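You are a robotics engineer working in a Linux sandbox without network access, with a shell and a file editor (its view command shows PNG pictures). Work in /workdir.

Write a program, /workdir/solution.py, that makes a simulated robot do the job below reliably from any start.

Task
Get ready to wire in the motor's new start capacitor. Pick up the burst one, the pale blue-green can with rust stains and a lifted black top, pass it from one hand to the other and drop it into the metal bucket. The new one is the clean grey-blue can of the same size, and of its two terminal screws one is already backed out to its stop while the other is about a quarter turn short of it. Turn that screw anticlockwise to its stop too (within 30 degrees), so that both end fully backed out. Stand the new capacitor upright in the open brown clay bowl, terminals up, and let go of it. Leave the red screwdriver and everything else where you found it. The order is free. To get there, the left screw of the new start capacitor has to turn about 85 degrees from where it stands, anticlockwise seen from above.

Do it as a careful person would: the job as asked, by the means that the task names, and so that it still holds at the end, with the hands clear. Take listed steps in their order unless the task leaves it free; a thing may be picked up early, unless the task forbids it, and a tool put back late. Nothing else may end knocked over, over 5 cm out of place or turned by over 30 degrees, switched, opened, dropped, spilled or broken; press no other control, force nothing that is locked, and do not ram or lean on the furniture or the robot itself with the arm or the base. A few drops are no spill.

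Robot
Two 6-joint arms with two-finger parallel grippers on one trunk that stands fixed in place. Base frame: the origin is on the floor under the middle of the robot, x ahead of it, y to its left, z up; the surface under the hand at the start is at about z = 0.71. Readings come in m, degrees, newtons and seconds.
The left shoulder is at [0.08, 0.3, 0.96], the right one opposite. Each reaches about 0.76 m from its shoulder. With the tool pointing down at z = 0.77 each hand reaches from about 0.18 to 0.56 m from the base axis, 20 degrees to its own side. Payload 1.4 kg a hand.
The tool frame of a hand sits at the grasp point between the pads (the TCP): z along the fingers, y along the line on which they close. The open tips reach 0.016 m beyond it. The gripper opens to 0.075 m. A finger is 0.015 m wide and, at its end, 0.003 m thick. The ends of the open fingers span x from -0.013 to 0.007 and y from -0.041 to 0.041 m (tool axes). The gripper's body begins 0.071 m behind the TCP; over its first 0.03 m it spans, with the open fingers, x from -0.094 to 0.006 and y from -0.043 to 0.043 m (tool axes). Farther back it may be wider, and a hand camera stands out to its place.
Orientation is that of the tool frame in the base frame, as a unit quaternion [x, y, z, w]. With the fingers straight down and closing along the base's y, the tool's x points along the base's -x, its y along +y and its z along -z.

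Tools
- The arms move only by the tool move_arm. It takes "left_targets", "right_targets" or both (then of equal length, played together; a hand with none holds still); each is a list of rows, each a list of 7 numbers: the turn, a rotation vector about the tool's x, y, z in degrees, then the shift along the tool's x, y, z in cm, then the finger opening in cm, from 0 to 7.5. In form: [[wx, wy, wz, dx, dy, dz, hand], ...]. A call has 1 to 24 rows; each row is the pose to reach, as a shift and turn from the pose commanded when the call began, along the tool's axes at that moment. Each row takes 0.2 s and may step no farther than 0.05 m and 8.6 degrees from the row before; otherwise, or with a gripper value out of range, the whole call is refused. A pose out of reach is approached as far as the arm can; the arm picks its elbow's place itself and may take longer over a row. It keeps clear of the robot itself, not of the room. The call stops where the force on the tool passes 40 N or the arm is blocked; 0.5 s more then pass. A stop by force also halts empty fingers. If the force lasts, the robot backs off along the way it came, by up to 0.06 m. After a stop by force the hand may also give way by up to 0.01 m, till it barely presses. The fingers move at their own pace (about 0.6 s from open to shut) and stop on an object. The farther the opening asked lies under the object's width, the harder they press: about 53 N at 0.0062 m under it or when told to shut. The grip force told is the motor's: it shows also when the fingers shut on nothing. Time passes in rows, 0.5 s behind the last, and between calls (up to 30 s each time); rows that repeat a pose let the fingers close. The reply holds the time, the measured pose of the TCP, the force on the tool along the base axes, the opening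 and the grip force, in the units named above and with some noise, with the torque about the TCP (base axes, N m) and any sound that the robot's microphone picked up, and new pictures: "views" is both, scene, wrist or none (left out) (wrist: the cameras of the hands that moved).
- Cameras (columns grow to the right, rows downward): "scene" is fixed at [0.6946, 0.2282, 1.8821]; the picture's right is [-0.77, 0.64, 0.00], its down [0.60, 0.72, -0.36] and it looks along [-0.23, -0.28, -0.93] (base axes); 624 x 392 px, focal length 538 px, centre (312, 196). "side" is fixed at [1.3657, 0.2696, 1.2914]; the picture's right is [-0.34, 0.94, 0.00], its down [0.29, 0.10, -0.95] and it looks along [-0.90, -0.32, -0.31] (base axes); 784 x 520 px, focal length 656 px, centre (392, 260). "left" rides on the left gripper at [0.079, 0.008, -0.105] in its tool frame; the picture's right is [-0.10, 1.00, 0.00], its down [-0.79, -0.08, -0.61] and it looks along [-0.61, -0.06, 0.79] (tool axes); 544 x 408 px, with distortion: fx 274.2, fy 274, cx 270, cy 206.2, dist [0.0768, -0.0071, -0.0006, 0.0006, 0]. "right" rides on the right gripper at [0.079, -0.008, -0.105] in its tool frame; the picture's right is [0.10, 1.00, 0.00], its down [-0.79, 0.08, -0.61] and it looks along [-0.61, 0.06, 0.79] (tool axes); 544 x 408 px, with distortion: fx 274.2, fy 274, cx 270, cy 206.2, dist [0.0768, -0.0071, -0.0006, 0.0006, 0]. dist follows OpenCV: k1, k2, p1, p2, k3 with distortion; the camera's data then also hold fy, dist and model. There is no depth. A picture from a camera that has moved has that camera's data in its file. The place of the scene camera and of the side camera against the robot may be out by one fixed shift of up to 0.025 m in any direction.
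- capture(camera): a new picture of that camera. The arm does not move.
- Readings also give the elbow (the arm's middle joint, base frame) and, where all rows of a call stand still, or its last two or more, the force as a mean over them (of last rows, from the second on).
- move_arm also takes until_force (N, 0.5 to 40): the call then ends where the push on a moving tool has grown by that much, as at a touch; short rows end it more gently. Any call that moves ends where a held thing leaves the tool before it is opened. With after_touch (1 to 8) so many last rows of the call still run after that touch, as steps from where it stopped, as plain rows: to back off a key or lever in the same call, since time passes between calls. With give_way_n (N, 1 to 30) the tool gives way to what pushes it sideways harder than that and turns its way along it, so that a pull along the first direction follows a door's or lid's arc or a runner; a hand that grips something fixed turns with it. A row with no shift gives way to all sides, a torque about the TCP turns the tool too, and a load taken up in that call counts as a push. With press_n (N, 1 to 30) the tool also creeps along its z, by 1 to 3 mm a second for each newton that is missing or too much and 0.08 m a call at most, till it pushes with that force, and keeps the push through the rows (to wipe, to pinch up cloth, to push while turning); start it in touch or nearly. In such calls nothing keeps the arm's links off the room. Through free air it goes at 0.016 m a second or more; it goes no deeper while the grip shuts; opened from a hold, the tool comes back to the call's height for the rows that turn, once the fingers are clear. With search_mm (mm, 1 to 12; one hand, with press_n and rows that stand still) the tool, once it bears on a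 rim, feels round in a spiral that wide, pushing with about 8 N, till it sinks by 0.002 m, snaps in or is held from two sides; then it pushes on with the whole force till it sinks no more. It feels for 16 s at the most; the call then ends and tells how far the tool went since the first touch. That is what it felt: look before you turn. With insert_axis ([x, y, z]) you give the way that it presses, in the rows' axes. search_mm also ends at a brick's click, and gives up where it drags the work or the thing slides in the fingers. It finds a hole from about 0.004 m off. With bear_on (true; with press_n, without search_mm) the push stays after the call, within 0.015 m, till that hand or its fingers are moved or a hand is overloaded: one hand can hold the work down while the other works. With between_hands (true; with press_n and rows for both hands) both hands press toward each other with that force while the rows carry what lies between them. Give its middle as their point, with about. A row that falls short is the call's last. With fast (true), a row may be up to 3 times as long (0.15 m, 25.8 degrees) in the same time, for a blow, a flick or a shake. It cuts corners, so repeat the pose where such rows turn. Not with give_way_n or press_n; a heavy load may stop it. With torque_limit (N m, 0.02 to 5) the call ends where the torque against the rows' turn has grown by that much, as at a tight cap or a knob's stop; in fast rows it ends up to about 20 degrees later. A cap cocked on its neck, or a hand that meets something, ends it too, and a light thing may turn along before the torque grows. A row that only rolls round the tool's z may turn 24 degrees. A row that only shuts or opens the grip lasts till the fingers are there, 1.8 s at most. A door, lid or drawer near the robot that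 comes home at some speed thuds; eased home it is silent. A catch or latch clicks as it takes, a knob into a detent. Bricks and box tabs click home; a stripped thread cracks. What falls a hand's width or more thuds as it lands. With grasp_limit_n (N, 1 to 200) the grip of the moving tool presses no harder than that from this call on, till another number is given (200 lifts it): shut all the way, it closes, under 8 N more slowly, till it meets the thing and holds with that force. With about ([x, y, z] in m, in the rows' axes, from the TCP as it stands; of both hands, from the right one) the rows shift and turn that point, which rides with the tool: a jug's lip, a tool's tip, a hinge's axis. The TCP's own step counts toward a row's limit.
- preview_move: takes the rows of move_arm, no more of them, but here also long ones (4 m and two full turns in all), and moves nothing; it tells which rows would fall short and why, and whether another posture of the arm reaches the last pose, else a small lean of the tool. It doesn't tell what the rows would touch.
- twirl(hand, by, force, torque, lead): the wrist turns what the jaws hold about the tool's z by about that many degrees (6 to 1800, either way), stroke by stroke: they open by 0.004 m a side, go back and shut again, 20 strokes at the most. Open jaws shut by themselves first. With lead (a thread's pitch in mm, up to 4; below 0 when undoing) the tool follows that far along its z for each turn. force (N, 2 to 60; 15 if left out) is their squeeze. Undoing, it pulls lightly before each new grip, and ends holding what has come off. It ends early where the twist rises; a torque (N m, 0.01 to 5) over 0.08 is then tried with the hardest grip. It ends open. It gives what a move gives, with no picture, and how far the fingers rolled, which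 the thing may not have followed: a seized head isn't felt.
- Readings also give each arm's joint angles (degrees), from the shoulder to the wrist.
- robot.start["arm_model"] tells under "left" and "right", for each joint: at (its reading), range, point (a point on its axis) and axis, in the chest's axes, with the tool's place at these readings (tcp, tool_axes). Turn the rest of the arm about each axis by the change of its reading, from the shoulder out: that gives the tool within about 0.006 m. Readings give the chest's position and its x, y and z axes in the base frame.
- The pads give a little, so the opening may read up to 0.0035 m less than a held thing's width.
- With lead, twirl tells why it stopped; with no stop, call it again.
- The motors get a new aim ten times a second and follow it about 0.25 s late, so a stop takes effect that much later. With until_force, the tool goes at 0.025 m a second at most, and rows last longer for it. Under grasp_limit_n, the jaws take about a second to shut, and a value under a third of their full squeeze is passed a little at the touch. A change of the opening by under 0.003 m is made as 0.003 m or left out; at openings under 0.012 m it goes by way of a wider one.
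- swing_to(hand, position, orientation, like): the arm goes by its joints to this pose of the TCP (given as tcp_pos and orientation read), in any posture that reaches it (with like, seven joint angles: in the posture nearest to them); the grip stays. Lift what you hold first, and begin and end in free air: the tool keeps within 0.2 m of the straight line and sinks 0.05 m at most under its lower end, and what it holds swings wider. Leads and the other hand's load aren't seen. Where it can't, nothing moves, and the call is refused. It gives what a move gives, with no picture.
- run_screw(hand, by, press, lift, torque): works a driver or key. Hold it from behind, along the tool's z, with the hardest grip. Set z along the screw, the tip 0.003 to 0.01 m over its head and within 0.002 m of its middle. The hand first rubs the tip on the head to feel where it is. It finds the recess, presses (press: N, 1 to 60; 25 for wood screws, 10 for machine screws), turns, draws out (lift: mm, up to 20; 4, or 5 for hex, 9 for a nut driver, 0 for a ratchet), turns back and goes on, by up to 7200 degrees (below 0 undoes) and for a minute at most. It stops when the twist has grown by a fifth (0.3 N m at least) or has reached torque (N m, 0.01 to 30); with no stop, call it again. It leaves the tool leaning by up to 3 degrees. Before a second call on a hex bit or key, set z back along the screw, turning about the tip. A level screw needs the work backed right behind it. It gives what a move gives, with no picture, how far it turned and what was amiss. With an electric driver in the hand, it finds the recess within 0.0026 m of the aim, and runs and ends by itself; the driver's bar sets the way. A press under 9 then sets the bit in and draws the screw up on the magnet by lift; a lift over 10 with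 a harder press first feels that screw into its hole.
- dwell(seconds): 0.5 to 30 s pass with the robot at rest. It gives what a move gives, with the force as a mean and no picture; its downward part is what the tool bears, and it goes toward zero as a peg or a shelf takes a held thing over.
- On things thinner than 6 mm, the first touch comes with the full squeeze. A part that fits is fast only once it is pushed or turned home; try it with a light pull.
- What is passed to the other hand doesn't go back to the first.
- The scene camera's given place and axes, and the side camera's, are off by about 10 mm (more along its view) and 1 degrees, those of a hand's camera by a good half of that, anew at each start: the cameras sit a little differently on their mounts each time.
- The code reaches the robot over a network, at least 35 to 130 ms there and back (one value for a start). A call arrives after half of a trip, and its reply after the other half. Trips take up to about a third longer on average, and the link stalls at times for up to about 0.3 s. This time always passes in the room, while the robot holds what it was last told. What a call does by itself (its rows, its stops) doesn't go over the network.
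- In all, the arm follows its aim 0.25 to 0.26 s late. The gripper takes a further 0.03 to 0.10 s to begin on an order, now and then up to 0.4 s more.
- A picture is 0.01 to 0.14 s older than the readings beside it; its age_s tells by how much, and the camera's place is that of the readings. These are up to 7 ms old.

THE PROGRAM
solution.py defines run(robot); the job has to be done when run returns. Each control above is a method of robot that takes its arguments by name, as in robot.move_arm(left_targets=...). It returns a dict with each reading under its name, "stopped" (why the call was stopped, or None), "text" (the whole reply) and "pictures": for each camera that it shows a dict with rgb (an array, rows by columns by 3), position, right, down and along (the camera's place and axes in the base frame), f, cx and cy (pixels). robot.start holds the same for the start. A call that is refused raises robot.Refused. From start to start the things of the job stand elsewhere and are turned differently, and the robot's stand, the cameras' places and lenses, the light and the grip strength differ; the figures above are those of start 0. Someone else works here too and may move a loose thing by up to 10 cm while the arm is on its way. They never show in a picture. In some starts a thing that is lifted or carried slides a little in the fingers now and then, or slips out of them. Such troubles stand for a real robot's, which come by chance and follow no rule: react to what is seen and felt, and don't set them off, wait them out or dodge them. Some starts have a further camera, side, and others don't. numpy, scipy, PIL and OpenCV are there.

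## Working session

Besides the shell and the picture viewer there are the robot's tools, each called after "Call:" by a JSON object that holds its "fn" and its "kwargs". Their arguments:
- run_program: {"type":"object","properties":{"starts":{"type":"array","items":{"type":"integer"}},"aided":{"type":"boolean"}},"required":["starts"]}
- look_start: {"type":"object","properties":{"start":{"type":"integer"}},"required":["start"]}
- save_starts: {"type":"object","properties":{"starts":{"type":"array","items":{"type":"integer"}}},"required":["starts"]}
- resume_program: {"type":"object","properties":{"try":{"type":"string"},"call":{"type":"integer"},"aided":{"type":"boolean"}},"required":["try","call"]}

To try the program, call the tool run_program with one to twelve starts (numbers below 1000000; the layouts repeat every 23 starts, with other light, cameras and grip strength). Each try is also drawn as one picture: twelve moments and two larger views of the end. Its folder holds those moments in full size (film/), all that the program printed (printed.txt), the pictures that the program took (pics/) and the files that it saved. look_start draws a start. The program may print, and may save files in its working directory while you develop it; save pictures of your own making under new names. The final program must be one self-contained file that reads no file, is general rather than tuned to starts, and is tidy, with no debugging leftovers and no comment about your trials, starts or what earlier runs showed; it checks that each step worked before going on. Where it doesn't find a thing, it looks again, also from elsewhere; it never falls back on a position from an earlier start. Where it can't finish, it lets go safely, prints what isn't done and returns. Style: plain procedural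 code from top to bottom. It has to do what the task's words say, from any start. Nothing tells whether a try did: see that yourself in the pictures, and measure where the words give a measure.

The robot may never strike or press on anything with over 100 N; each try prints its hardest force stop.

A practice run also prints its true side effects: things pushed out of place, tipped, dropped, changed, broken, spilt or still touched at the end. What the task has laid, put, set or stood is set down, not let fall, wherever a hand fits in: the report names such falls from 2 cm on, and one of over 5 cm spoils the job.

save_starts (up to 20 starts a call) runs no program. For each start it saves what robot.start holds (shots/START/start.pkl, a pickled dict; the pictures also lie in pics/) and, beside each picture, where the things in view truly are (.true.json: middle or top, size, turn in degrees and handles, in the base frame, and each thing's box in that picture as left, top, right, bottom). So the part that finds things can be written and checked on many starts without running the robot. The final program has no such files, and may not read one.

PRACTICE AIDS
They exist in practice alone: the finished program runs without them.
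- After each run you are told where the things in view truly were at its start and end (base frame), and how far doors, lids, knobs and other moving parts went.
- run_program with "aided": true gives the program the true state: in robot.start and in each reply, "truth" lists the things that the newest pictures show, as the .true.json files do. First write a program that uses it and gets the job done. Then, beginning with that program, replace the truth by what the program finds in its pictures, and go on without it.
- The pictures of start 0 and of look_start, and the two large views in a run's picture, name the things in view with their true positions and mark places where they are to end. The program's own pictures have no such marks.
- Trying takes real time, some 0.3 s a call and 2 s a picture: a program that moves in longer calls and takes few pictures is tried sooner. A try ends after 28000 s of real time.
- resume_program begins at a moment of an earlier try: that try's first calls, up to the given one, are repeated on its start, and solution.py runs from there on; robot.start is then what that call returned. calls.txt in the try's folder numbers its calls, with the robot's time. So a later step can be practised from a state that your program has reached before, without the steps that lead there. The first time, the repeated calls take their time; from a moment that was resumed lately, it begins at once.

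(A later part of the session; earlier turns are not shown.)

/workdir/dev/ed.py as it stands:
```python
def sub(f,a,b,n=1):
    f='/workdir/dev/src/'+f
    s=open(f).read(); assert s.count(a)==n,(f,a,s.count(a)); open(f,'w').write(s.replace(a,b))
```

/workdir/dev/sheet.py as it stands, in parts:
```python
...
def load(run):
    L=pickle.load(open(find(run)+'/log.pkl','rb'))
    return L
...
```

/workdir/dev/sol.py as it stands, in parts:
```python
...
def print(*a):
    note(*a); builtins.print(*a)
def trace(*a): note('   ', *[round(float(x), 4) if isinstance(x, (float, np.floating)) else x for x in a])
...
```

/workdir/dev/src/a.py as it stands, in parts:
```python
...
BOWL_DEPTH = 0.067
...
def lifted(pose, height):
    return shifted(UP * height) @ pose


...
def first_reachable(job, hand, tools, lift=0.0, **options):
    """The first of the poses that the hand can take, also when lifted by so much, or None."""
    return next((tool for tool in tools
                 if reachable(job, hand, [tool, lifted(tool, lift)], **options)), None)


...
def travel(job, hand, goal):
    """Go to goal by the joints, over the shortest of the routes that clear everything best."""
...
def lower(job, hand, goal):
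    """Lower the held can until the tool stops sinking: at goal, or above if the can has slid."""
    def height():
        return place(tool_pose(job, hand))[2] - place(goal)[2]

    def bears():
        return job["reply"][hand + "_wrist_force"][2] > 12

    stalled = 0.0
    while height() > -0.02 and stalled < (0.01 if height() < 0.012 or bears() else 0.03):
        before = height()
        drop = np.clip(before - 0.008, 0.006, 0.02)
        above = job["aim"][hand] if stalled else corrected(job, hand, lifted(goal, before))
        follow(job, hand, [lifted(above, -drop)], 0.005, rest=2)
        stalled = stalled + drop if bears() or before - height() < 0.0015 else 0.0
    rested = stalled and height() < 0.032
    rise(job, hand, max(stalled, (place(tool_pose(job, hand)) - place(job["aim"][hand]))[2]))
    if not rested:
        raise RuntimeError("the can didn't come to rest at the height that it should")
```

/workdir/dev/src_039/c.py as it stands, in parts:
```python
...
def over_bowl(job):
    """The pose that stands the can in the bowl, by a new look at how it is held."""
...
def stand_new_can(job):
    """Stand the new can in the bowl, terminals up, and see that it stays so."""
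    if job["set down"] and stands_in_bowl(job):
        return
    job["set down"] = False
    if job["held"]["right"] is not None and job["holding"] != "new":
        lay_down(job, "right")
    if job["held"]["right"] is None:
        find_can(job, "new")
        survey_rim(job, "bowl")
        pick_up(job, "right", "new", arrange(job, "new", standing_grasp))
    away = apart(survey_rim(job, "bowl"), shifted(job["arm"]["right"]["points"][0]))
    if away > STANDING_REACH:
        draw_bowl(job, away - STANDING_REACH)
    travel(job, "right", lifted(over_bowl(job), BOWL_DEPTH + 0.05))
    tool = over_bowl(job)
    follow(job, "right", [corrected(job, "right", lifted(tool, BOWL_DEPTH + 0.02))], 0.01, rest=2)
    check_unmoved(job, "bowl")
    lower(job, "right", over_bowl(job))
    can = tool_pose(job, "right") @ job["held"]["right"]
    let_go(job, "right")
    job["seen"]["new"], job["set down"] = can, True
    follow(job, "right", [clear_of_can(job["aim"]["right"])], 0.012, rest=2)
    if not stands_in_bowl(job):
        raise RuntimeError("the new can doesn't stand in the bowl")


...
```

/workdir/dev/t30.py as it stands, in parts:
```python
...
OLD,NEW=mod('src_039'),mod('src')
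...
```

Call:
{"fn": "run_program", "kwargs": {"starts": [5001,5002,5003,5004,5005,5006,5007,5008,5009,5010,5011,5012]}}

```text
start 5001: the program ran to its end; ended at 238 s after 159 calls; force stops 0; side effects: none; picture: runs/041_start5001/film.png
truly, at the start (base frame, m): burst start capacitor middle [0.511, -0.24, 0.735], turned -90.0 degrees; metal bucket middle [0.492, 0.245, 0.84], turned -176.0 degrees; new start capacitor middle [0.529, -0.1, 0.735], turned -90.0 degrees; clay bowl middle [0.766, -0.047, 0.748], turned -64.0 degrees; red screwdriver middle [0.502, -0.447, 0.723], turned -90.0 degrees; metal bucket handle middle [0.485, 0.337, 0.945], turned to 93.0 degrees (shut 93.0, open -93.0)
truly, at the end (base frame, m): burst start capacitor middle [0.513, 0.257, 0.739], turned -91.0 degrees; metal bucket middle [0.492, 0.245, 0.84], turned -176.0 degrees; new start capacitor middle [0.766, -0.042, 0.776], turned -70.0 degrees; clay bowl middle [0.766, -0.047, 0.748], turned -64.0 degrees; red screwdriver middle [0.502, -0.447, 0.723], turned -90.0 degrees; metal bucket handle middle [0.485, 0.337, 0.945], turned to 93.0 degrees (shut 93.0, open -93.0)
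truly, parts that move: metal bucket handle turns from 93 (shut) to -93 (open) degrees: 93 at the start, 93 to 93 on the way, 93 at the end; right screw of the new start capacitor turns from 0 (shut) to 1200 (open) degrees: 1200 at the start, 1200 to 1200 on the way, 1200 at the end; left screw of the new start capacitor turns from 0 (shut) to 1200 (open) degrees: 1110 at the start, 1109.9 to 1200 on the way, 1200 at the end
Done: the burst capacitor is in the bucket
Done: the new capacitor's left screw is backed out
Done: the new capacitor stands in the bowl

start 5002: the program ran to its end; ended at 265 s after 178 calls; force stops 0; side effects: none; picture: runs/041_start5002/film.png
truly, at the start (base frame, m): burst start capacitor middle [0.511, -0.24, 0.735], turned -90.0 degrees; metal bucket middle [0.498, 0.185, 0.84], turned 1.0 degrees; new start capacitor middle [0.529, -0.1, 0.735], turned -90.0 degrees; clay bowl middle [0.768, -0.043, 0.748], turned -40.0 degrees; red screwdriver middle [0.502, -0.447, 0.723], turned -90.0 degrees; metal bucket handle middle [0.5, 0.092, 0.945], turned to 93.0 degrees (shut 93.0, open -93.0)
truly, at the end (base frame, m): burst start capacitor middle [0.487, 0.189, 0.739], turned -109.0 degrees; metal bucket middle [0.499, 0.185, 0.84], turned 1.0 degrees; new start capacitor middle [0.768, -0.049, 0.776], turned -75.0 degrees; clay bowl middle [0.768, -0.043, 0.748], turned -40.0 degrees; red screwdriver middle [0.502, -0.447, 0.723], turned -90.0 degrees
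truly, parts that move: metal bucket handle turns from 93 (shut) to -93 (open) degrees: 93 at the start, 93 to 93 on the way, 93 at the end; right screw of the new start capacitor turns from 0 (shut) to 1200 (open) degrees: 1200 at the start, 1200 to 1200 on the way, 1200 at the end; right screw of the burst start capacitor turns from 0 (shut) to 1200 (open) degrees: 300 at the start, 300 to 300 on the way, 300 at the end; left screw of the burst start capacitor turns from 0 (shut) to 1200 (open) degrees: 300 at the start, 300 to 300 on the way, 300 at the end; left screw of the new start capacitor turns from 0 (shut) to 1200 (open) degrees: 1110 at the start, 1109.9 to 1200 on the way, 1200 at the end; meter dial turns from 0 (shut) to 135 (open) degrees: 0 at the start, 0 to 0 on the way, 0 at the end
bin_burst_can: the can isn't where it was
Done: the burst capacitor is in the bucket
Done: the new capacitor's left screw is backed out
Done: the new capacitor stands in the bowl

start 5003: the program ran to its end; ended at 374 s after 257 calls; force stops 0; side effects: none; picture: runs/041_start5003/film.png
truly, at the start (base frame, m): burst start capacitor middle [0.511, -0.19, 0.735], turned -90.0 degrees; metal bucket middle [0.625, 0.312, 0.84], turned -148.0 degrees; new start capacitor middle [0.529, -0.05, 0.735], turned -90.0 degrees; clay bowl middle [0.706, -0.119, 0.748], turned 35.0 degrees; red screwdriver middle [0.502, -0.397, 0.723], turned -90.0 degrees; metal bucket handle middle [0.576, 0.39, 0.945], turned to 93.0 degrees (shut 93.0, open -93.0); right screw of the new start capacitor middle [0.583, -0.059, 0.737], turned to 1200.0 degrees (shut 0.0, open 1200.0)
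truly, at the end (base frame, m): burst start capacitor middle [0.651, 0.303, 0.739], turned 76.0 degrees; metal bucket middle [0.628, 0.311, 0.84], turned -148.0 degrees; new start capacitor middle [0.707, -0.117, 0.776], turned -74.0 degrees; clay bowl middle [0.706, -0.119, 0.748], turned 35.0 degrees; red screwdriver middle [0.502, -0.397, 0.723], turned -90.0 degrees; metal bucket handle middle [0.578, 0.389, 0.945], turned to 93.0 degrees (shut 93.0, open -93.0)
truly, parts that move: metal bucket handle turns from 93 (shut) to -93 (open) degrees: 93 at the start, 93 to 93 on the way, 93 at the end; right screw of the new start capacitor turns from 0 (shut) to 1200 (open) degrees: 1200 at the start, 1200 to 1200 on the way, 1200 at the end; left screw of the new start capacitor turns from 0 (shut) to 1200 (open) degrees: 1110 at the start, 1109.3 to 1200 on the way, 1200 at the end
Done: the burst capacitor is in the bucket
Done: the new capacitor's left screw is backed out
stand_new_can: stopped in row 4 (right hand): the held thing left the tool; the commanded pose is now the measured one
stand_new_can: stopped in row 7 (right hand): the held thing left the tool; the commanded pose is now the measured one
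stand_new_can: stopped in row 8 (right hand): the held thing left the tool; the commanded pose is now the measured one
Done: the new capacitor stands in the bowl

start 5004: the program ran to its end; ended at 264 s after 179 calls; force stops 0; side effects: none; picture: runs/041_start5004/film.png
truly, at the start (base frame, m): burst start capacitor middle [0.511, -0.14, 0.735], turned -90.0 degrees; metal bucket middle [0.549, 0.393, 0.84], turned -132.0 degrees; new start capacitor middle [0.529, 0.0, 0.735], turned -90.0 degrees; clay bowl middle [0.725, 0.023, 0.748], turned -135.0 degrees; red screwdriver middle [0.502, -0.347, 0.723], turned -90.0 degrees; metal bucket handle middle [0.48, 0.455, 0.945], turned to 93.0 degrees (shut 93.0, open -93.0); left screw of the burst start capacitor middle [0.567, -0.13, 0.736], turned to 300.0 degrees (shut 0.0, open 1200.0); right screw of the new start capacitor middle [0.583, -0.009, 0.737], turned to 1200.0 degrees (shut 0.0, open 1200.0)
truly, at the end (base frame, m): burst start capacitor middle [0.526, 0.371, 0.739], turned -57.0 degrees; metal bucket middle [0.552, 0.394, 0.84], turned -132.0 degrees; new start capacitor middle [0.729, 0.021, 0.776], turned -64.0 degrees; clay bowl middle [0.725, 0.023, 0.748], turned -135.0 degrees; metal bucket handle middle [0.483, 0.456, 0.945], turned to 93.0 degrees (shut 93.0, open -93.0); red screwdriver middle [0.502, -0.347, 0.723], turned -90.0 degrees
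truly, parts that move: metal bucket handle turns from 93 (shut) to -93 (open) degrees: 93 at the start, 93 to 93 on the way, 93 at the end; left screw of the burst start capacitor turns from 0 (shut) to 1200 (open) degrees: 300 at the start, 300 to 300 on the way, 300 at the end; right screw of the new start capacitor turns from 0 (shut) to 1200 (open) degrees: 1200 at the start, 1200 to 1200 on the way, 1200 at the end; left screw of the new start capacitor turns from 0 (shut) to 1200 (open) degrees: 1110 at the start, 1109.7 to 1200 on the way, 1200 at the end
Done: the burst capacitor is in the bucket
Done: the new capacitor's left screw is backed out
Done: the new capacitor stands in the bowl

start 5005: the program ran to its end; ended at 241 s after 162 calls; force stops 0; side effects: none; picture: runs/041_start5005/film.png
truly, at the start (base frame, m): burst start capacitor middle [0.511, -0.19, 0.735], turned -90.0 degrees; metal bucket middle [0.627, 0.158, 0.84], turned 85.0 degrees; left screw of the new start capacitor middle [0.583, -0.04, 0.737], turned to 1110.0 degrees (shut 0.0, open 1200.0); new start capacitor middle [0.529, -0.05, 0.735], turned -90.0 degrees; clay bowl middle [0.707, -0.148, 0.748], turned 94.0 degrees; red screwdriver middle [0.502, -0.397, 0.723], turned -90.0 degrees; right screw of the new start capacitor middle [0.583, -0.059, 0.737], turned to 1200.0 degrees (shut 0.0, open 1200.0); metal bucket handle middle [0.719, 0.15, 0.945], turned to 93.0 degrees (shut 93.0, open -93.0)
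truly, at the end (base frame, m): burst start capacitor middle [0.654, 0.147, 0.739], turned -121.0 degrees; metal bucket middle [0.628, 0.157, 0.84], turned 85.0 degrees; new start capacitor middle [0.707, -0.148, 0.776], turned -56.0 degrees; clay bowl middle [0.707, -0.148, 0.748], turned 94.0 degrees; red screwdriver middle [0.502, -0.397, 0.723], turned -90.0 degrees
truly, parts that move: left screw of the new start capacitor turns from 0 (shut) to 1200 (open) degrees: 1110 at the start, 1109.8 to 1200 on the way, 1199.9 at the end; right screw of the new start capacitor turns from 0 (shut) to 1200 (open) degrees: 1200 at the start, 1200 to 1200 on the way, 1200 at the end; metal bucket handle turns from 93 (shut) to -93 (open) degrees: 93 at the start, 93 to 93 on the way, 93 at the end; left screw of the burst start capacitor turns from 0 (shut) to 1200 (open) degrees: 300 at the start, 300 to 300 on the way, 300 at the end; right screw of the burst start capacitor turns from 0 (shut) to 1200 (open) degrees: 300 at the start, 300 to 300 on the way, 300 at the end; blue reset button slides from 0 (shut) to 6 (open) mm: -0 at the start, -0 to -0 on the way, -0 at the end; green start button slides from 0 (shut) to 6 (open) mm: -0 at the start, -0 to -0 on the way, -0 at the end
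Done: the burst capacitor is in the bucket
Done: the new capacitor's left screw is backed out
Done: the new capacitor stands in the bowl

start 5006: the program ran to its end; ended at 247 s after 160 calls; force stops 0; side effects: none; picture: runs/041_start5006/film.png
truly, at the start (base frame, m): burst start capacitor middle [0.511, -0.19, 0.735], turned -90.0 degrees; metal bucket middle [0.628, 0.308, 0.84], turned 159.0 degrees; new start capacitor middle [0.529, -0.05, 0.735], turned -90.0 degrees; clay bowl middle [0.716, -0.214, 0.748], turned -113.0 degrees; red screwdriver middle [0.502, -0.397, 0.723], turned -90.0 degrees; right screw of the new start capacitor middle [0.583, -0.059, 0.737], turned to 1200.0 degrees (shut 0.0, open 1200.0); metal bucket handle middle [0.662, 0.394, 0.945], turned to 93.0 degrees (shut 93.0, open -93.0)
truly, at the end (base frame, m): burst start capacitor middle [0.661, 0.256, 0.739], turned 124.0 degrees; metal bucket middle [0.631, 0.31, 0.84], turned 159.0 degrees; left screw of the new start capacitor middle [0.714, -0.199, 0.829], turned to 1200.0 degrees (shut 0.0, open 1200.0); new start capacitor middle [0.72, -0.207, 0.776], turned -62.0 degrees; clay bowl middle [0.716, -0.214, 0.748], turned -113.0 degrees; red screwdriver middle [0.502, -0.397, 0.723], turned -90.0 degrees; metal bucket handle middle [0.665, 0.396, 0.945], turned to 93.0 degrees (shut 93.0, open -93.0)
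truly, parts that move: right screw of the new start capacitor turns from 0 (shut) to 1200 (open) degrees: 1200 at the start, 1200 to 1200 on the way, 1200 at the end; metal bucket handle turns from 93 (shut) to -93 (open) degrees: 93 at the start, 93 to 93 on the way, 93 at the end; left screw of the burst start capacitor turns from 0 (shut) to 1200 (open) degrees: 300 at the start, 300 to 300 on the way, 300 at the end; right screw of the burst start capacitor turns from 0 (shut) to 1200 (open) degrees: 300 at the start, 300 to 300 on the way, 300 at the end; left screw of the new start capacitor turns from 0 (shut) to 1200 (open) degrees: 1110 at the start, 1109.7 to 1200 on the way, 1200 at the end; blue reset button slides from 0 (shut) to 6 (open) mm: -0 at the start, -0 to -0 on the way, -0 at the end; green start button slides from 0 (shut) to 6 (open) mm: -0 at the start, -0 to -0 on the way, -0 at the end; red stop button slides from 0 (shut) to 6 (open) mm: -0 at the start, -0 to -0 on the way, -0 at the end
Done: the burst capacitor is in the bucket
Done: the new capacitor's left screw is backed out
Done: the new capacitor stands in the bowl

start 5007: the program ran to its end; ended at 280 s after 185 calls; force stops 0; side effects: none; picture: runs/041_start5007/film.png
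truly, at the start (base frame, m): burst start capacitor middle [0.511, -0.19, 0.735], turned -90.0 degrees; metal bucket middle [0.623, 0.352, 0.84], turned 119.0 degrees; new start capacitor middle [0.529, -0.05, 0.735], turned -90.0 degrees; clay bowl middle [0.792, -0.096, 0.748], turned -119.0 degrees; red screwdriver middle [0.502, -0.397, 0.723], turned -90.0 degrees; metal bucket handle middle [0.704, 0.396, 0.945], turned to 93.0 degrees (shut 93.0, open -93.0)
truly, at the end (base frame, m): burst start capacitor middle [0.645, 0.363, 0.739], turned -72.0 degrees; metal bucket middle [0.625, 0.352, 0.84], turned 119.0 degrees; new start capacitor middle [0.794, -0.098, 0.776], turned -48.0 degrees; clay bowl middle [0.792, -0.096, 0.748], turned -119.0 degrees; red screwdriver middle [0.502, -0.397, 0.723], turned -90.0 degrees
truly, parts that move: metal bucket handle turns from 93 (shut) to -93 (open) degrees: 93 at the start, 93 to 93 on the way, 93 at the end; blue reset button slides from 0 (shut) to 6 (open) mm: -0 at the start, -0 to -0 on the way, -0 at the end; right screw of the new start capacitor turns from 0 (shut) to 1200 (open) degrees: 1200 at the start, 1200 to 1200 on the way, 1200 at the end; left screw of the new start capacitor turns from 0 (shut) to 1200 (open) degrees: 1110 at the start, 1108.7 to 1200 on the way, 1199.9 at the end; green start button slides from 0 (shut) to 6 (open) mm: -0 at the start, -0 to -0 on the way, -0 at the end; meter dial turns from 0 (shut) to 135 (open) degrees: 0 at the start, 0 to 0 on the way, 0 at the end
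Done: the burst capacitor is in the bucket
turn_screw: stopped in row 8 (right hand): the held thing left the tool; the commanded pose is now the measured one
Done: the new capacitor's left screw is backed out
Done: the new capacitor stands in the bowl

start 5008: the program ran to its end; ended at 284 s after 191 calls; force stops 1, the hardest at 40 N; side effects: none; picture: runs/041_start5008/film.png
truly, at the start (base frame, m): burst start capacitor middle [0.561, -0.24, 0.735], turned -90.0 degrees; metal bucket middle [0.612, 0.209, 0.84], turned -41.0 degrees; new start capacitor middle [0.579, -0.1, 0.735], turned -90.0 degrees; clay bowl middle [0.818, -0.227, 0.748], turned 56.0 degrees; red screwdriver middle [0.552, -0.447, 0.723], turned -90.0 degrees; metal bucket handle middle [0.551, 0.139, 0.945], turned to 93.0 degrees (shut 93.0, open -93.0)
truly, at the end (base frame, m): burst start capacitor middle [0.651, 0.256, 0.739], turned -132.0 degrees; metal bucket middle [0.615, 0.207, 0.84], turned -41.0 degrees; new start capacitor middle [0.808, -0.223, 0.776], turned -85.0 degrees; clay bowl middle [0.818, -0.227, 0.748], turned 56.0 degrees; red screwdriver middle [0.552, -0.447, 0.723], turned -90.0 degrees
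truly, parts that move: metal bucket handle turns from 93 (shut) to -93 (open) degrees: 93 at the start, 93 to 93 on the way, 93 at the end; right screw of the new start capacitor turns from 0 (shut) to 1200 (open) degrees: 1200 at the start, 1200 to 1200 on the way, 1200 at the end; left screw of the burst start capacitor turns from 0 (shut) to 1200 (open) degrees: 300 at the start, 300 to 300 on the way, 300 at the end; right screw of the burst start capacitor turns from 0 (shut) to 1200 (open) degrees: 300 at the start, 300 to 300 on the way, 300 at the end; left screw of the new start capacitor turns from 0 (shut) to 1200 (open) degrees: 1110 at the start, 1109.7 to 1200 on the way, 1200 at the end; blue reset button slides from 0 (shut) to 6 (open) mm: -0 at the start, -0 to -0 on the way, -0 at the end; green start button slides from 0 (shut) to 6 (open) mm: -0 at the start, -0 to -0 on the way, -0 at the end; red stop button slides from 0 (shut) to 6 (open) mm: -0 at the start, -0 to -0 on the way, -0 at the end
Done: the burst capacitor is in the bucket
Done: the new capacitor's left screw is backed out
stand_new_can: stopped in row 2 (right hand): the force on the tool passed its limit at 40 N (the readings are from after the stop); the commanded pose is now the measured one
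Done: the new capacitor stands in the bowl

start 5009: the program ran to its end; ended at 250 s after 166 calls; force stops 0; side effects: none; picture: runs/041_start5009/film.png
truly, at the start (base frame, m): burst start capacitor middle [0.511, -0.24, 0.735], turned -90.0 degrees; metal bucket middle [0.454, 0.213, 0.84], turned 141.0 degrees; new start capacitor middle [0.529, -0.1, 0.735], turned -90.0 degrees; clay bowl middle [0.749, -0.026, 0.748], turned 128.0 degrees; metal bucket handle middle [0.513, 0.285, 0.945], turned to 93.0 degrees (shut 93.0, open -93.0); red screwdriver middle [0.502, -0.447, 0.723], turned -90.0 degrees
truly, at the end (base frame, m): burst start capacitor middle [0.483, 0.204, 0.739], turned -105.0 degrees; metal bucket middle [0.454, 0.213, 0.84], turned 141.0 degrees; new start capacitor middle [0.751, -0.026, 0.776], turned -76.0 degrees; clay bowl middle [0.749, -0.026, 0.748], turned 128.0 degrees; red screwdriver middle [0.502, -0.447, 0.723], turned -90.0 degrees; metal bucket handle middle [0.513, 0.285, 0.945], turned to 93.0 degrees (shut 93.0, open -93.0)
truly, parts that move: metal bucket handle turns from 93 (shut) to -93 (open) degrees: 93 at the start, 93 to 93 on the way, 93 at the end; right screw of the new start capacitor turns from 0 (shut) to 1200 (open) degrees: 1200 at the start, 1200 to 1200 on the way, 1200 at the end; left screw of the new start capacitor turns from 0 (shut) to 1200 (open) degrees: 1110 at the start, 1109.9 to 1200 on the way, 1200 at the end
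Done: the burst capacitor is in the bucket
Done: the new capacitor's left screw is backed out
Done: the new capacitor stands in the bowl

start 5010: the program ran to its end; ended at 243 s after 163 calls; force stops 0; side effects: none; picture: runs/041_start5010/film.png
truly, at the start (base frame, m): burst start capacitor middle [0.511, -0.19, 0.735], turned -90.0 degrees; metal bucket middle [0.64, 0.282, 0.84], turned -178.0 degrees; new start capacitor middle [0.529, -0.05, 0.735], turned -90.0 degrees; clay bowl middle [0.744, -0.051, 0.748], turned -5.0 degrees; red screwdriver middle [0.502, -0.397, 0.723], turned -90.0 degrees; right screw of the new start capacitor middle [0.583, -0.059, 0.737], turned to 1200.0 degrees (shut 0.0, open 1200.0); metal bucket handle middle [0.637, 0.375, 0.945], turned to 93.0 degrees (shut 93.0, open -93.0)
truly, at the end (base frame, m): burst start capacitor middle [0.659, 0.268, 0.739], turned 80.0 degrees; metal bucket middle [0.643, 0.282, 0.84], turned -178.0 degrees; new start capacitor middle [0.744, -0.048, 0.776], turned -70.0 degrees; clay bowl middle [0.744, -0.051, 0.748], turned -5.0 degrees; red screwdriver middle [0.502, -0.397, 0.723], turned -90.0 degrees; metal bucket handle middle [0.64, 0.374, 0.945], turned to 93.0 degrees (shut 93.0, open -93.0)
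truly, parts that move: right screw of the new start capacitor turns from 0 (shut) to 1200 (open) degrees: 1200 at the start, 1200 to 1200 on the way, 1200 at the end; metal bucket handle turns from 93 (shut) to -93 (open) degrees: 93 at the start, 93 to 93 on the way, 93 at the end; right screw of the burst start capacitor turns from 0 (shut) to 1200 (open) degrees: 300 at the start, 300 to 300 on the way, 300 at the end; left screw of the new start capacitor turns from 0 (shut) to 1200 (open) degrees: 1110 at the start, 1109.7 to 1200 on the way, 1200 at the end; blue reset button slides from 0 (shut) to 6 (open) mm: -0 at the start, -0 to -0 on the way, -0 at the end
Done: the burst capacitor is in the bucket
Done: the new capacitor's left screw is backed out
Done: the new capacitor stands in the bowl

start 5011: the program ran to its end; ended at 253 s after 171 calls; force stops 0; side effects: none; picture: runs/041_start5011/film.png
truly, at the start (base frame, m): burst start capacitor middle [0.561, -0.24, 0.735], turned -90.0 degrees; metal bucket middle [0.585, 0.188, 0.84], turned -5.0 degrees; new start capacitor middle [0.579, -0.1, 0.735], turned -90.0 degrees; clay bowl middle [0.721, -0.288, 0.748], turned 25.0 degrees; red screwdriver middle [0.552, -0.447, 0.723], turned -90.0 degrees; metal bucket handle middle [0.576, 0.096, 0.945], turned to 93.0 degrees (shut 93.0, open -93.0)
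truly, at the end (base frame, m): burst start capacitor middle [0.651, 0.187, 0.775], turned -169.0 degrees; metal bucket middle [0.585, 0.188, 0.84], turned -5.0 degrees; left screw of the new start capacitor middle [0.726, -0.27, 0.829], turned to 1200.0 degrees (shut 0.0, open 1200.0); new start capacitor middle [0.729, -0.28, 0.776], turned -89.0 degrees; clay bowl middle [0.721, -0.288, 0.748], turned 25.0 degrees; red screwdriver middle [0.552, -0.447, 0.723], turned -90.0 degrees; right screw of the new start capacitor middle [0.727, -0.289, 0.829], turned to 1200.0 degrees (shut 0.0, open 1200.0)
truly, parts that move: metal bucket handle turns from 93 (shut) to -93 (open) degrees: 93 at the start, 93 to 93 on the way, 93 at the end; right screw of the new start capacitor turns from 0 (shut) to 1200 (open) degrees: 1200 at the start, 1200 to 1200 on the way, 1200 at the end; left screw of the burst start capacitor turns from 0 (shut) to 1200 (open) degrees: 300 at the start, 300 to 300 on the way, 300 at the end; right screw of the burst start capacitor turns from 0 (shut) to 1200 (open) degrees: 300 at the start, 300 to 300 on the way, 300 at the end; left screw of the new start capacitor turns from 0 (shut) to 1200 (open) degrees: 1110 at the start, 1109.3 to 1200 on the way, 1200 at the end
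Done: the burst capacitor is in the bucket
Done: the new capacitor's left screw is backed out
Done: the new capacitor stands in the bowl

start 5012: the program ran to its end; ended at 266 s after 171 calls; force stops 0; side effects: none; picture: runs/041_start5012/film.png
truly, at the start (base frame, m): burst start capacitor middle [0.561, -0.14, 0.735], turned -90.0 degrees; metal bucket middle [0.571, 0.396, 0.84], turned -176.0 degrees; new start capacitor middle [0.579, 0.0, 0.735], turned -90.0 degrees; clay bowl middle [0.796, -0.159, 0.748], turned -162.0 degrees; red screwdriver middle [0.552, -0.347, 0.723], turned -90.0 degrees; metal bucket handle middle [0.565, 0.488, 0.945], turned to 93.0 degrees (shut 93.0, open -93.0)
truly, at the end (base frame, m): burst start capacitor middle [0.571, 0.407, 0.739], turned 97.0 degrees; metal bucket middle [0.571, 0.396, 0.84], turned -176.0 degrees; left screw of the new start capacitor middle [0.797, -0.153, 0.829], turned to 1199.9 degrees (shut 0.0, open 1200.0); new start capacitor middle [0.801, -0.162, 0.776], turned -81.0 degrees; clay bowl middle [0.796, -0.159, 0.748], turned -162.0 degrees; red screwdriver middle [0.552, -0.347, 0.723], turned -90.0 degrees; metal bucket handle middle [0.565, 0.488, 0.945], turned to 93.0 degrees (shut 93.0, open -93.0)
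truly, parts that move: metal bucket handle turns from 93 (shut) to -93 (open) degrees: 93 at the start, 93 to 93 on the way, 93 at the end; right screw of the new start capacitor turns from 0 (shut) to 1200 (open) degrees: 1200 at the start, 1200 to 1200 on the way, 1200 at the end; left screw of the new start capacitor turns from 0 (shut) to 1200 (open) degrees: 1110 at the start, 1110 to 1200 on the way, 1199.9 at the end; blue reset button slides from 0 (shut) to 6 (open) mm: -0 at the start, -0 to -0 on the way, -0 at the end; green start button slides from 0 (shut) to 6 (open) mm: -0 at the start, -0 to -0 on the way, -0 at the end; red stop button slides from 0 (shut) to 6 (open) mm: -0 at the start, -0 to -0 on the way, -0 at the end
Done: the burst capacitor is in the bucket
Done: the new capacitor's left screw is backed out
Done: the new capacitor stands in the bowl
```

```bash
cd /workdir && grep -B22 -A32 "^stand_new_can: stopped" runs/041_start5008/trace.txt | cut -c1-200
```

```text
    label 0.8825 60 0.0724
    held right 0.9455 [ 0.031  -0.001   0.0082] [-0.9818  0.03   -0.1876] [ 0.031  -0.001   0.0082] [-0.9818  0.03   -0.1876]
  148 t223.8 r travel<stand_new_can p [ 0.808 -0.223  0.894] err [ -5.   1. -23.] [ 0.   4.3 -0.3] F [5.6, 1.4, -0.5] o 0.0493 q [  6.  76.  35. -10.  90.   2.]
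  view 51 right (call 149)
    label 0.9038 62 0.0803
    held right 0.9474 [ 0.0307 -0.001   0.0082] [-0.9798  0.0292 -0.1978] [ 0.031  -0.001   0.0082] [-0.9818  0.03   -0.1876]
  150 t225.2 r stand_new_can<succeeds p [ 0.808 -0.224  0.886] err [ -6.   1. -25.] [-0.   4.3 -0.4] F [-2.3, 0.2, -2.0] o 0.0493 q [  6.  77.  37. -12.  90.   2.]
  view 52 scene (call 151)
    still bowl 0.2875 0.9848
  view 53 right (call 152)
    label 0.9085 62 0.0654
    held right 0.8947 [ 0.0307 -0.001   0.0082] [-0.98    0.0289 -0.197 ] [ 0.0307 -0.001   0.0082] [-0.9798  0.0292 -0.1978]
  153 t227.2 r lower<stand_new_can p [ 0.81  -0.224  0.869] err [ -6.   1. -22.] [-0.   4.1 -0.5] F [0.3, 0.5, -1.0] o 0.0493 q [  6.  79.  36. -14.  90.   2.]
  154 t229.0 r lower<stand_new_can p [ 0.809 -0.224  0.851] err [ -7.   2. -20.] [-0.1  4.  -0.5] F [-5.2, -1.2, -0.1] o 0.0493 q [  6.  81.  36. -16.  90.   2.]
  155 t230.8 r lower<stand_new_can p [ 0.807 -0.225  0.826] err [ -9.   1. -25.] [ 0.1  4.3 -0.6] F [-11.1, -0.6, 0.1] o 0.0493 q [  6.  84.  36. -18.  90.   2.]
  156 t232.5 r lower<stand_new_can p [ 0.812 -0.225  0.816] err [ -7.   0. -18.] [-0.1  3.  -0.1] F [-16.9, -1.3, 3.6] o 0.0493 q [  6.  88.  31. -19.  90.   2.]
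  157 t233.9 r lower<stand_new_can p [ 0.813 -0.224  0.816] err [ -4.   1. -10.] [-0.1  1.7  0.1] F [-11.3, -1.0, 1.7] o 0.0493 q [  6.  89.  30. -19.  90.   2.]
  158 t235.3 r lower<stand_new_can p [ 0.814 -0.223  0.815] err [-2.  1. -3.] [-0.2  0.8  0.2] F [-9.3, -1.1, 2.3] o 0.0493 q [  6.  90.  28. -19.  90.   2.]
  159 t236.6 r lower<stand_new_can p [ 0.816 -0.223  0.814] err [-1.  2.  2.] [-0.2 -0.1  0.1] F [-10.6, -1.1, 3.2] o 0.0493 q [  6.  91.  26. -20.  90.   2.]
  160 t238.0 r lower<stand_new_can p [ 0.817 -0.223  0.813] err [1. 1. 7.] [-0.2 -0.7  0.1] F [-8.0, -1.3, 3.5] o 0.0493 q [  6.  92.  25. -20.  90.   2.]
  TEXT stopped in row 2 (right hand): the force on the tool passed its limit at 40 N (the readings are from after the stop); the commanded pose is now the measured one
  161 t239.0 r lower<stand_new_can p [ 0.817 -0.223  0.811] err [0. 0. 0.] [0. 0. 0.] F [3.7, -0.2, -2.1] o 0.0493 q [  6.  93.  26. -22.  90.   2.]
stand_new_can: stopped in row 2 (right hand): the force on the tool passed its limit at 40 N (the readings are from after the stop); the commanded pose is now the measured one
  162 t240.7 l set_grip<free_hand p [0.242 0.459 1.062] err [ 2. -1.  2.] [0.2 0.  0.4] F [0.7, -0.2, 1.0] o 0.0749 q [-41. -17. 101.  71.  92.   4.]
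  view 54 right (call 163)
    label unlike 0.279
    held right 0 [ 0.031  -0.002   0.0073] [-0.9845  0.038  -0.1714] [ 0.0307 -0.001   0.0082] [-0.98    0.0289 -0.197 ]
    label unlike 0.2837
    held right 0 [ 0.0307 -0.001   0.0082] [-0.98    0.0289 -0.197 ] [ 0.0307 -0.001   0.0082] [-0.98    0.0289 -0.197 ]
    label unlike 0.2285
    held right 0 [ 0.0395 -0.0018 -0.0023] [-0.9968  0.0082 -0.0801] [ 0.0307 -0.001   0.0082] [-0.98    0.0289 -0.197 ]
    label unlike 0.2902
    held right 0 [ 0.0318 -0.001   0.0017] [-0.9995  0.0289  0.011 ] [ 0.0307 -0.001   0.0082] [-0.98    0.0289 -0.197 ]
    label unlike 0.2539
    held right 0 [ 0.0284 -0.001   0.0144] [-0.9176  0.0289 -0.3965] [ 0.0307 -0.001   0.0082] [-0.98    0.0289 -0.197 ]
    label unlike 0.2539
    held right 0 [ 0.0284 -0.001   0.0144] [-0.9176  0.0289 -0.3965] [ 0.0307 -0.001   0.0082] [-0.98    0.0289 -0.197 ]
  view 55 scene (call 164)
    sight bowl 0.2886 [ 0.8222 -0.2251  0.786 ]
  165 t242.8 r shift_hand<rise p [ 0.812 -0.224  0.829] err [ -5.  -1. -22.] [0.1 3.7 0.1] F [13.6, 1.4, -4.7] o 0.0493 q [  6.  86.  32. -18.  90.   2.]
  166 t244.1 r shift_hand<rise p [ 0.809 -0.224  0.851] err [ -8.  -1. -40.] [0.3 5.4 0. ] F [-3.4, -0.3, -3.9] o 0.0493 q [  6.  81.  35. -14.  90.   2.]
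  167 t245.5 r shift_hand<rise p [ 0.81  -0.224  0.891] err [ -6.  -1. -39.] [0.2 5.2 0. ] F [-1.5, -0.5, -4.6] o 0.0493 q [ 6. 78. 33. -9. 90.  2.]
  168 t246.9 r shift_hand<rise p [ 0.813 -0.224  0.964] err [-4. -1. -7.] [0.1 2.3 0. ] F [-14.5, -1.7, -2.2] o 0.0493 q [ 6. 75. 24. -0. 90.  2.]
  169 t251.3 r travel<park p [ 0.306 -0.42   0.903] err [ 6. -0.  3.] [ 0.  -0.4 -0. ] F [4.6, -1.3, -1.2] o 0.0493 q [-26.  12. 109.  59.  90.  -1.]
  view 56 scene (call 170)
    sight bowl 0.4886 [ 0.8168 -0.2235  0.786 ]
  view 57 right (call 171)
    label 0.9199 62 0.0684
    held right 0.9825 [ 0.031  -0.0009  0.0079] [-0.9829  0.0272 -0.1822] [ 0.0307 -0.001   0.0082] [-0.98    0.0289 -0.197 ]
  172 t256.2 r travel<stand_new_can p [ 0.807 -0.224  0.891] err [ -6.   0. -26.] [ 0.1  4.8 -0.2] F [9.9, 1.0, -2.2] o 0.0493 q [  6.  76.  37. -10.  90.   1.]
  view 58 right (call 173)
    label 0.9118 62 0.0722
    held right 0.9123 [ 0.0308 -0.0009  0.0079] [-0.9811  0.0266 -0.1919] [ 0.031  -0.0009  0.0079] [-0.9829  0.0272 -0.1822]
  174 t257.6 r stand_new_can<succeeds p [ 0.811 -0.224  0.9  ] err [ -6.   1. -14.] [ 0.1  3.6 -0.2] F [0.3, 0.5, -0.8] o 0.0493 q [  6.  76.  37. -13.  90.   2.]
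  view 59 scene (call 175)
```

```bash
cd /workdir && grep -B5 -A1 "^stand_new_can: stopped" runs/041_start5003/trace.txt | cut -c1-200; grep -B5 -A1 "^turn_screw: stopped" runs/041_start5007/trace.txt | cut -c1-200
```

```text
  143 t208.9 r reach<pick_up p [ 0.423 -0.182  0.743] err [-0.  1.  1.] [-0.3  0.1  0.2] F [-2.2, -0.2, 0.6] o 0.075 q [19. 70. 56. 73. 92. -5.]
  144 t210.1 r reach<pick_up p [ 0.422 -0.181  0.742] err [-2.  0. -3.] [-0.2  0.3  0.3] F [-1.2, 0.5, -1.1] o 0.075 q [20. 70. 56. 73. 92. -5.]
  145 t212.0 r set_grip<close_on p [ 0.422 -0.181  0.742] err [-2.  0. -3.] [-0.1  0.3  0.2] F [1.5, 0.4, -0.1] o 0.0495 q [20. 70. 56. 73. 92. -5.]
  TEXT stopped in row 4 (right hand): the held thing left the tool; the commanded pose is now the measured one
  146 t214.2 r shift_hand<rise p [ 0.422 -0.182  0.795] err [0. 0. 0.] [0. 0. 0.] F [1.1, 0.2, 0.2] o 0.0 q [20. 65. 54. 81. 92. -5.]
stand_new_can: stopped in row 4 (right hand): the held thing left the tool; the commanded pose is now the measured one
  147 t215.9 l set_grip<free_hand p [0.242 0.461 1.059] err [ 2.  1. -1.] [ 0.2 -0.2  0.4] F [1.2, 0.2, -0.7] o 0.075 q [-41. -17. 102.  70.  92.   3.]
--
  view 53 right (call 166)
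    label 0.8572 62 0.069
    held right 0.9672 [0.026  0.0002 0.0107] [-0.984   0.0049 -0.1783] [0.026  0.0002 0.0107] [-0.9841  0.0049 -0.1778]
  TEXT stopped in row 7 (right hand): the held thing left the tool; the commanded pose is now the measured one
  167 t243.2 r travel<stand_new_can p [ 0.531 -0.15   0.832] err [0. 0. 0.] [0. 0. 0.] F [1.5, 0.2, 0.0] o 0.0 q [18. 58. 52. 60. 91. -4.]
stand_new_can: stopped in row 7 (right hand): the held thing left the tool; the commanded pose is now the measured one
  168 t244.9 l set_grip<free_hand p [0.242 0.461 1.059] err [ 2.  1. -1.] [ 0.2 -0.2  0.4] F [-0.8, -0.6, -1.0] o 0.075 q [-41. -17. 102.  70.  92.   3.]
--
  view 58 right (call 186)
    label 0.6183 46 0.0966
    held right 1.0 [-0.0036  0.0002  0.0054] [-0.9914 -0.0039  0.1311] [-0.001   0.      0.0037] [-0.9852  0.      0.1713]
  TEXT stopped in row 8 (right hand): the held thing left the tool; the commanded pose is now the measured one
  187 t272.6 r travel<lay_down p [ 0.428 -0.177  0.776] err [0. 0. 0.] [0. 0. 0.] F [0.4, -0.3, 0.1] o 0.0 q [18. 42. 95. 38. 88.  0.]
stand_new_can: stopped in row 8 (right hand): the held thing left the tool; the commanded pose is now the measured one
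  188 t274.3 l set_grip<free_hand p [0.242 0.461 1.059] err [ 2.  1. -1.] [ 0.  -0.3  0.3] F [-0.4, 0.1, -0.3] o 0.075 q [-41. -17. 102.  70.  92.   3.]
  view 27 right (call 87)
    label 0.7076 12 0.099
    held right 0.7794 [-0.004   0.      0.0007] [-0.9178 -0.0127  0.3969] [-0.0032  0.      0.0003] [-0.9093  0.      0.416 ]
  TEXT stopped in row 8 (right hand): the held thing left the tool; the commanded pose is now the measured one
  88 t139.4 r travel<lay_down p [ 0.458 -0.132  0.776] err [0. 0. 0.] [0. 0. 0.] F [-0.7, 0.2, 0.8] o 0.0 q [ 24.  38. 104.  17.  96.  14.]
turn_screw: stopped in row 8 (right hand): the held thing left the tool; the commanded pose is now the measured one
  89 t141.2 l set_grip<free_hand p [0.242 0.462 1.06 ] err [2. 2. 0.] [-0.  -0.2  0.2] F [-1.6, -1.2, -0.7] o 0.0747 q [-41. -17. 101.  71.  92.   4.]
```

```bash
cd /workdir && cat > dev/t31.py <<'E'
import re,glob,numpy as np
rows=[]
for d in sorted(glob.glob('/workdir/runs/0[34]*')):
    try: L=open(d+'/trace.txt').read().split('\n')
    except: continue
    seq=[]; who=None
    for l in L+['']:
        m=re.match(r'  \d+ t[\d.]+ \w lower<(\w+) p \[(.*?)\] err \[(.*?)\]',l)
        if m:
            who=m.group(1); p=list(map(float,m.group(2).split())); e=list(map(float,m.group(3).split())); seq.append((p[2]*1000,p[2]*1000-e[2],p[0]))
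        elif 'TEXT' in l: continue
        elif seq:
            z=np.array([s[0] for s in seq]); a=np.array([s[1] for s in seq])
            st=0; worst=0
            for i in range(1,len(z)):
                if z[i-1]-z[i]<1.6: st+=a[i-1]-a[i]
                else:
                    if st>0 and z[i-1]-z[-1]>5: worst=max(worst,st)
                    st=0
            rows.append((who,d[-13:],z[-1],worst,st,seq[-1][2],z,a)); seq=[]
for who in ('stand_new_can','lay_down'):
    R=[r for r in rows if r[0]==who]
    print(who,len(R),'final z pct',np.percentile([r[2] for r in R],[0,5,25,50,75,95,100]))
    for r in R:
        if r[3]>0 or r[4]>20: print('  ',r[1],'false',round(r[3]),'last',round(r[4]),'x',r[5],r[6].astype(int))
E
python3 dev/t31.py | cut -c1-170
```

```text
stand_new_can 52 final z pct [780.   782.65 790.75 800.5  812.25 817.45 819.  ]
   034_start2018 false 0 last 31 x 0.82 [876 849 832 818 817 817 816 815]
   034_start2031 false 0 last 38 x 0.721 [861 842 823 819 818 817 817 816]
   034_start2037 false 0 last 31 x 0.727 [872 852 826 820 820 819 818]
   034_start2087 false 0 last 21 x 0.817 [866 858 834 820 818 817 816 816]
   035_start2018 false 0 last 30 x 0.818 [868 850 827 816 816 816 815 815]
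   035_start4009 false 0 last 37 x 0.706 [868 848 824 820 819 818 817 817]
   036_start4004 false 6 last 12 x 0.738 [869 848 820 805 806 804 798 798 797]
   037_start2031 false 0 last 36 x 0.707 [866 846 820 817 817 816 815 815]
   039_start4015 false 0 last 38 x 0.729 [877 855 829 819 818 818 817 817]
   039_start4019 false 0 last 31 x 0.819 [880 857 840 820 820 820 819 818]
   039_start4022 false 0 last 23 x 0.728 [864 846 828 814 814 814 813 813]
   041_start5004 false 0 last 32 x 0.726 [871 851 824 822 821 820 819]
   041_start5008 false 0 last 35 x 0.818 [884 867 840 823 816 816 815 814 813 812]
   041_start5011 false 0 last 23 x 0.726 [866 848 822 814 814 813 813 813]
lay_down 66 final z pct [725.   728.25 733.   736.   741.75 751.25 782.  ]
   035_start4007 false 0 last 24 x 0.388 [755 755 754 753]
   035_start4008 false 0 last 23 x 0.388 [753 746 739 737 736 735 734 734]
```

```bash
cd /workdir && cat > dev/t32.py <<'E'
import re,glob,numpy as np
out=[]
for d in sorted(glob.glob('/workdir/runs/0[34]*')):
    try: t=open(d+'/trace.txt').read()
    except: continue
    a=re.findall(r'travel<stand_new_can p \[(.*?)\] err \[(.*?)\]',t); b=re.findall(r'lower<stand_new_can p \[(.*?)\]',t); c=re.findall(r'stand_new_can<succeeds p \[(.*?)\]',t)
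    if a and b and len(c)>1:
        f=lambda s:list(map(float,s.split()))
        out.append((round(1000*(f(a[-1][0])[2]-f(b[-1])[2]))-67,round(1000*(f(c[-2])[2]-f(b[-1])[2]))-67,f(a[-1][1])[2],f(b[-1])[0],d[-13:]))
for o in sorted(out)[:12]+sorted(out)[-3:]: print(o)
E
python3 dev/t32.py
cat > dev/t33.py <<'E'
exec(open('/workdir/dev/t30.py').read().split('for d in')[0])
S=NEW
for d in sorted(glob.glob('/workdir/runs/0[34]*')):
    try: txt=open(d+'/trace.txt').read()
    except: continue
    m=re.search(r'travel<stand_new_can',txt)
    if not m: continue
    v=re.findall(r'view (\d+) right',txt[:m.start()])
    if not v: continue
    job=pickle.load(open(d+'/log.pkl','rb'))[int(v[-1])][2]
    tool,c=S['standing_pose'](job,job['held']['right'])
    if tool is None: continue
    q=[S['inverse'](job['arm']['right'],S['lifted'](tool,h),0) for h in (0,0.06,0.117,0.14,0.16)]
    if min(x[2] for x in q if x is not None)<36: print(d[-13:],c,[None if x is None else round(x[2],1) for x in q])
E
python3 dev/t33.py
```

```text
(-4, 17, -45.0, 0.722, '034_start2099')
(1, 14, -35.0, 0.817, '034_start2087')
(6, 15, -30.0, 0.82, '034_start2018')
(7, 19, -29.0, 0.819, '039_start4019')
(9, 7, -24.0, 0.729, '039_start4015')
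(12, 3, -23.0, 0.818, '035_start2018')
(12, 21, -26.0, 0.818, '041_start5008')
(15, -6, -19.0, 0.726, '041_start5004')
(15, 3, -18.0, 0.727, '034_start2037')
(16, 12, -24.0, 0.766, '041_start5002')
(18, -2, -16.0, 0.721, '034_start2031')
(18, 3, -17.0, 0.707, '037_start2031')
(47, 32, -15.0, 0.74, '035_start4006')
(48, 28, -18.0, 0.706, '039_start4014')
(48, 35, -18.0, 0.708, '034_start1001')
033_start2023 0.008 [np.float64(31.2), np.float64(39.7), np.float64(39.9), np.float64(38.1), np.float64(35.5)]
034_start2018 0.013000000000000001 [np.float64(31.2), np.float64(39.1), np.float64(38.8), np.float64(36.7), np.float64(33.7)]
034_start2087 0.0 [np.float64(28.1), np.float64(35.4), np.float64(33.3), np.float64(29.8), np.float64(23.9)]
034_start2092 0.008 [np.float64(32.3), np.float64(38.5), np.float64(36.8), np.float64(33.9), np.float64(29.7)]
035_start2018 0.003 [np.float64(33.1), np.float64(40.3), np.float64(39.9), np.float64(37.9), np.float64(35.0)]
035_start4001 0.008 [np.float64(28.1), np.float64(35.2), np.float64(33.0), np.float64(29.3), np.float64(23.1)]
036_start4004 0.003 [np.float64(35.7), np.float64(39.5), np.float64(36.0), np.float64(32.0), np.float64(26.1)]
038_start4004 0.013000000000000001 [np.float64(28.9), np.float64(35.8), np.float64(33.7), np.float64(30.2), np.float64(24.5)]
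039_start4012 0.0 [np.float64(37.0), np.float64(40.6), np.float64(37.3), np.float64(33.5), np.float64(28.3)]
039_start4013 0.0 [np.float64(32.8), np.float64(36.7), np.float64(32.4), np.float64(27.3), None]
039_start4018 0.008 [np.float64(32.6), np.float64(38.6), np.float64(36.7), np.float64(33.6), np.float64(29.3)]
039_start4019 0.003 [np.float64(32.6), np.float64(39.6), np.float64(38.8), np.float64(36.5), np.float64(33.3)]
039_start4020 0.0 [np.float64(41.9), np.float64(44.6), np.float64(41.2), np.float64(37.9), np.float64(33.6)]
040_start4013 0.0 [np.float64(32.8), np.float64(36.7), np.float64(32.4), np.float64(27.3), None]
041_start5001 0.0 [np.float64(35.5), np.float64(39.7), np.float64(36.7), np.float64(33.2), np.float64(28.0)]
041_start5002 0.0 [np.float64(30.8), np.float64(35.0), np.float64(30.1), np.float64(23.9), None]
041_start5007 0.008 [np.float64(34.4), np.float64(39.9), np.float64(38.0), np.float64(35.1), np.float64(31.1)]
041_start5008 0.003 [np.float64(29.0), np.float64(37.4), np.float64(36.8), np.float64(34.4), np.float64(30.8)]
041_start5012 0.0 [np.float64(36.3), np.float64(40.1), np.float64(36.8), np.float64(33.0), np.float64(27.6)]
```

```bash
cd /workdir && for f in runs/0[1-4]*/trace.txt; do grep -B1 -E "^[a-z_]+: (stopped.*left the tool|the can slipped)" $f | grep -E "^  [0-9]+ t" | awk -v f=$f '{print substr(f,6,13), $3,$4,$6,$7,$8,$9}'; done | sort -k2,3 | cut -c1-100
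```

```text
022_start142/ l set_grip<free_hand [0.243 0.46 1.059] err
019_start100/ r free_hand<succeeds [ 0.439 -0.164 0.776]
019_start68/t r free_hand<succeeds [ 0.441 -0.163 0.786]
019_start68/t r free_hand<succeeds [ 0.441 -0.164 0.763]
020_start136/ r lower<lay_down [ 0.419 -0.179 0.774]
034_start2087 r lower<lay_down [ 0.394 -0.186 0.782]
039_start4020 r lower<lay_down [ 0.392 -0.189 0.771]
020_start102/ r rise<pick_up [ 0.518 -0.102 0.778]
020_start129/ r rise<pick_up [ 0.392 -0.207 0.791]
020_start129/ r rise<pick_up [ 0.438 -0.082 0.782]
022_start142/ r shift_hand<rise [ 0.512 -0.014 0.766]
022_start142/ r shift_hand<rise [ 0.522 -0.146 0.776]
034_start1001 r shift_hand<rise [ 0.405 -0.189 0.788]
034_start2087 r shift_hand<rise [ 0.29 -0.238 0.797]
035_start4001 r shift_hand<rise [ 0.562 -0.052 0.777]
035_start4006 r shift_hand<rise [ 0.414 -0.186 0.794]
039_start4013 r shift_hand<rise [ 0.523 -0.243 0.778]
039_start4020 r shift_hand<rise [ 0.404 -0.19 0.786]
041_start5003 r shift_hand<rise [ 0.422 -0.182 0.795]
020_start136/ r travel<lay_down [ 0.537 -0.161 0.775]
034_start1001 r travel<lay_down [ 0.468 -0.128 0.773]
034_start2037 r travel<lay_down [ 0.465 -0.118 0.782]
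034_start2087 r travel<lay_down [ 0.384 -0.191 0.778]
039_start4015 r travel<lay_down [ 0.492 -0.063 0.779]
041_start5003 r travel<lay_down [ 0.428 -0.177 0.776]
041_start5007 r travel<lay_down [ 0.458 -0.132 0.776]
037_start4004 r travel<pass_can [ 0.463 -0.138 0.813]
037_start4004 r travel<pass_can [ 0.491 -0.14 0.791]
034_start2071 r travel<stand_new_can [ 0.477 -0.17 0.873]
039_start4014 r travel<stand_new_can [ 0.534 -0.147 0.807]
041_start5003 r travel<stand_new_can [ 0.531 -0.15 0.832]
```

```bash
cd /workdir/dev && python3 - <<'E'
from ed import sub
sub('c.py','''    travel(job, "right", lifted(over_bowl(job), BOWL_DEPTH + 0.05))
    tool = over_bowl(job)
''','''    tool = over_bowl(job)
    above = (lifted(tool, BOWL_DEPTH + height) for height in (0.09, 0.08, 0.07, 0.06, 0.05))
    travel(job, "right", first_reachable(job, "right", above, targets=["bowl", "new"]))
    tool = over_bowl(job)
''')
sub('a.py','''stalled < (0.01 if height() < 0.012 or bears() else 0.03):''','''stalled < (0.01 if bears() else np.clip(height(), 0.01, 0.03)):''')
E
cat > t34.py <<'E'
exec(open('/workdir/dev/t30.py').read().split('for d in')[0])
S=NEW; out=[]
for d in sorted(glob.glob('/workdir/runs/0[34]*')):
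    try: txt=open(d+'/trace.txt').read()
    except: continue
    m=re.search(r'travel<bin_burst_can p \[(.*?)\] err \[(.*?)\].*\n  view (\d+)',txt)
    if not m: continue
    L=pickle.load(open(d+'/log.pkl','rb')); job=L[int(m.group(3))][2]; pre=L[int(m.group(3))-1][2]
    t=S['tool_pose'](job,'left'); b=S['place'](job['seen']['bucket'])
    P=np.r_[S['apply'](t@job['held']['left'],S['can_points'](16)),S['apply'](t,S['both_sides'](S['FINGER'],0.05).reshape(-1,3)),S['apply'](t,S['both_sides'](S['PALM']).reshape(-1,3))]-b
    # planned route
    paths=[]
    S['follow']=lambda job,hand,path,*a,**k: paths.append(path)
    pre['seen']=job['seen']; S['travel'](pre,'left',job['aim']['left'])
    best=1
    for tt in paths[-1]:
        Q=np.r_[S['apply'](tt@job['held']['left'],S['can_points'](16)),S['apply'](tt,S['both_sides'](S['FINGER'],0.05).reshape(-1,3)),S['apply'](tt,S['both_sides'](S['PALM']).reshape(-1,3))]-b
        r=np.linalg.norm(Q[:,:2],axis=1); k=(r<0.15)&(r>0.12)
        if k.any(): best=min(best,Q[k,2].min())
    out.append((round(1000*P[:,2].min()),round(1000*best),m.group(2),d[-13:]))
for o in sorted(out)[:8]: print(o)
print()
for o in sorted(out,key=lambda o:o[1])[:8]: print(o)
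E
python3 t34.py
```

```text
(32, 83, ' -6.  -2. -14.', '041_start5006')
(34, 116, ' -4.  -1. -16.', '041_start5011')
(36, 112, ' -6.   0. -13.', '039_start4013')
(38, 118, ' -6.   0. -10.', '035_start4002')
(39, 73, ' -6.  -2. -10.', '041_start5004')
(39, 74, ' -6.  -1. -10.', '041_start5012')
(39, 85, ' -4.  -2. -10.', '034_start2092')
(39, 85, '-4.  0. -9.', '035_start4010')

(50, 43, ' -5.  -0. -22.', '035_start4009')
(56, 44, ' -5.  -1. -15.', '037_start2031')
(56, 45, ' -6.  -1. -15.', '034_start2031')
(54, 45, ' -7.   1. -17.', '035_start2031')
(52, 47, ' -4.   2. -20.', '035_start4007')
(57, 48, ' -7.  -2. -14.', '039_start4016')
(56, 48, ' -6.   0. -15.', '039_start4018')
(57, 48, ' -2.  -1. -14.', '041_start5005')
```

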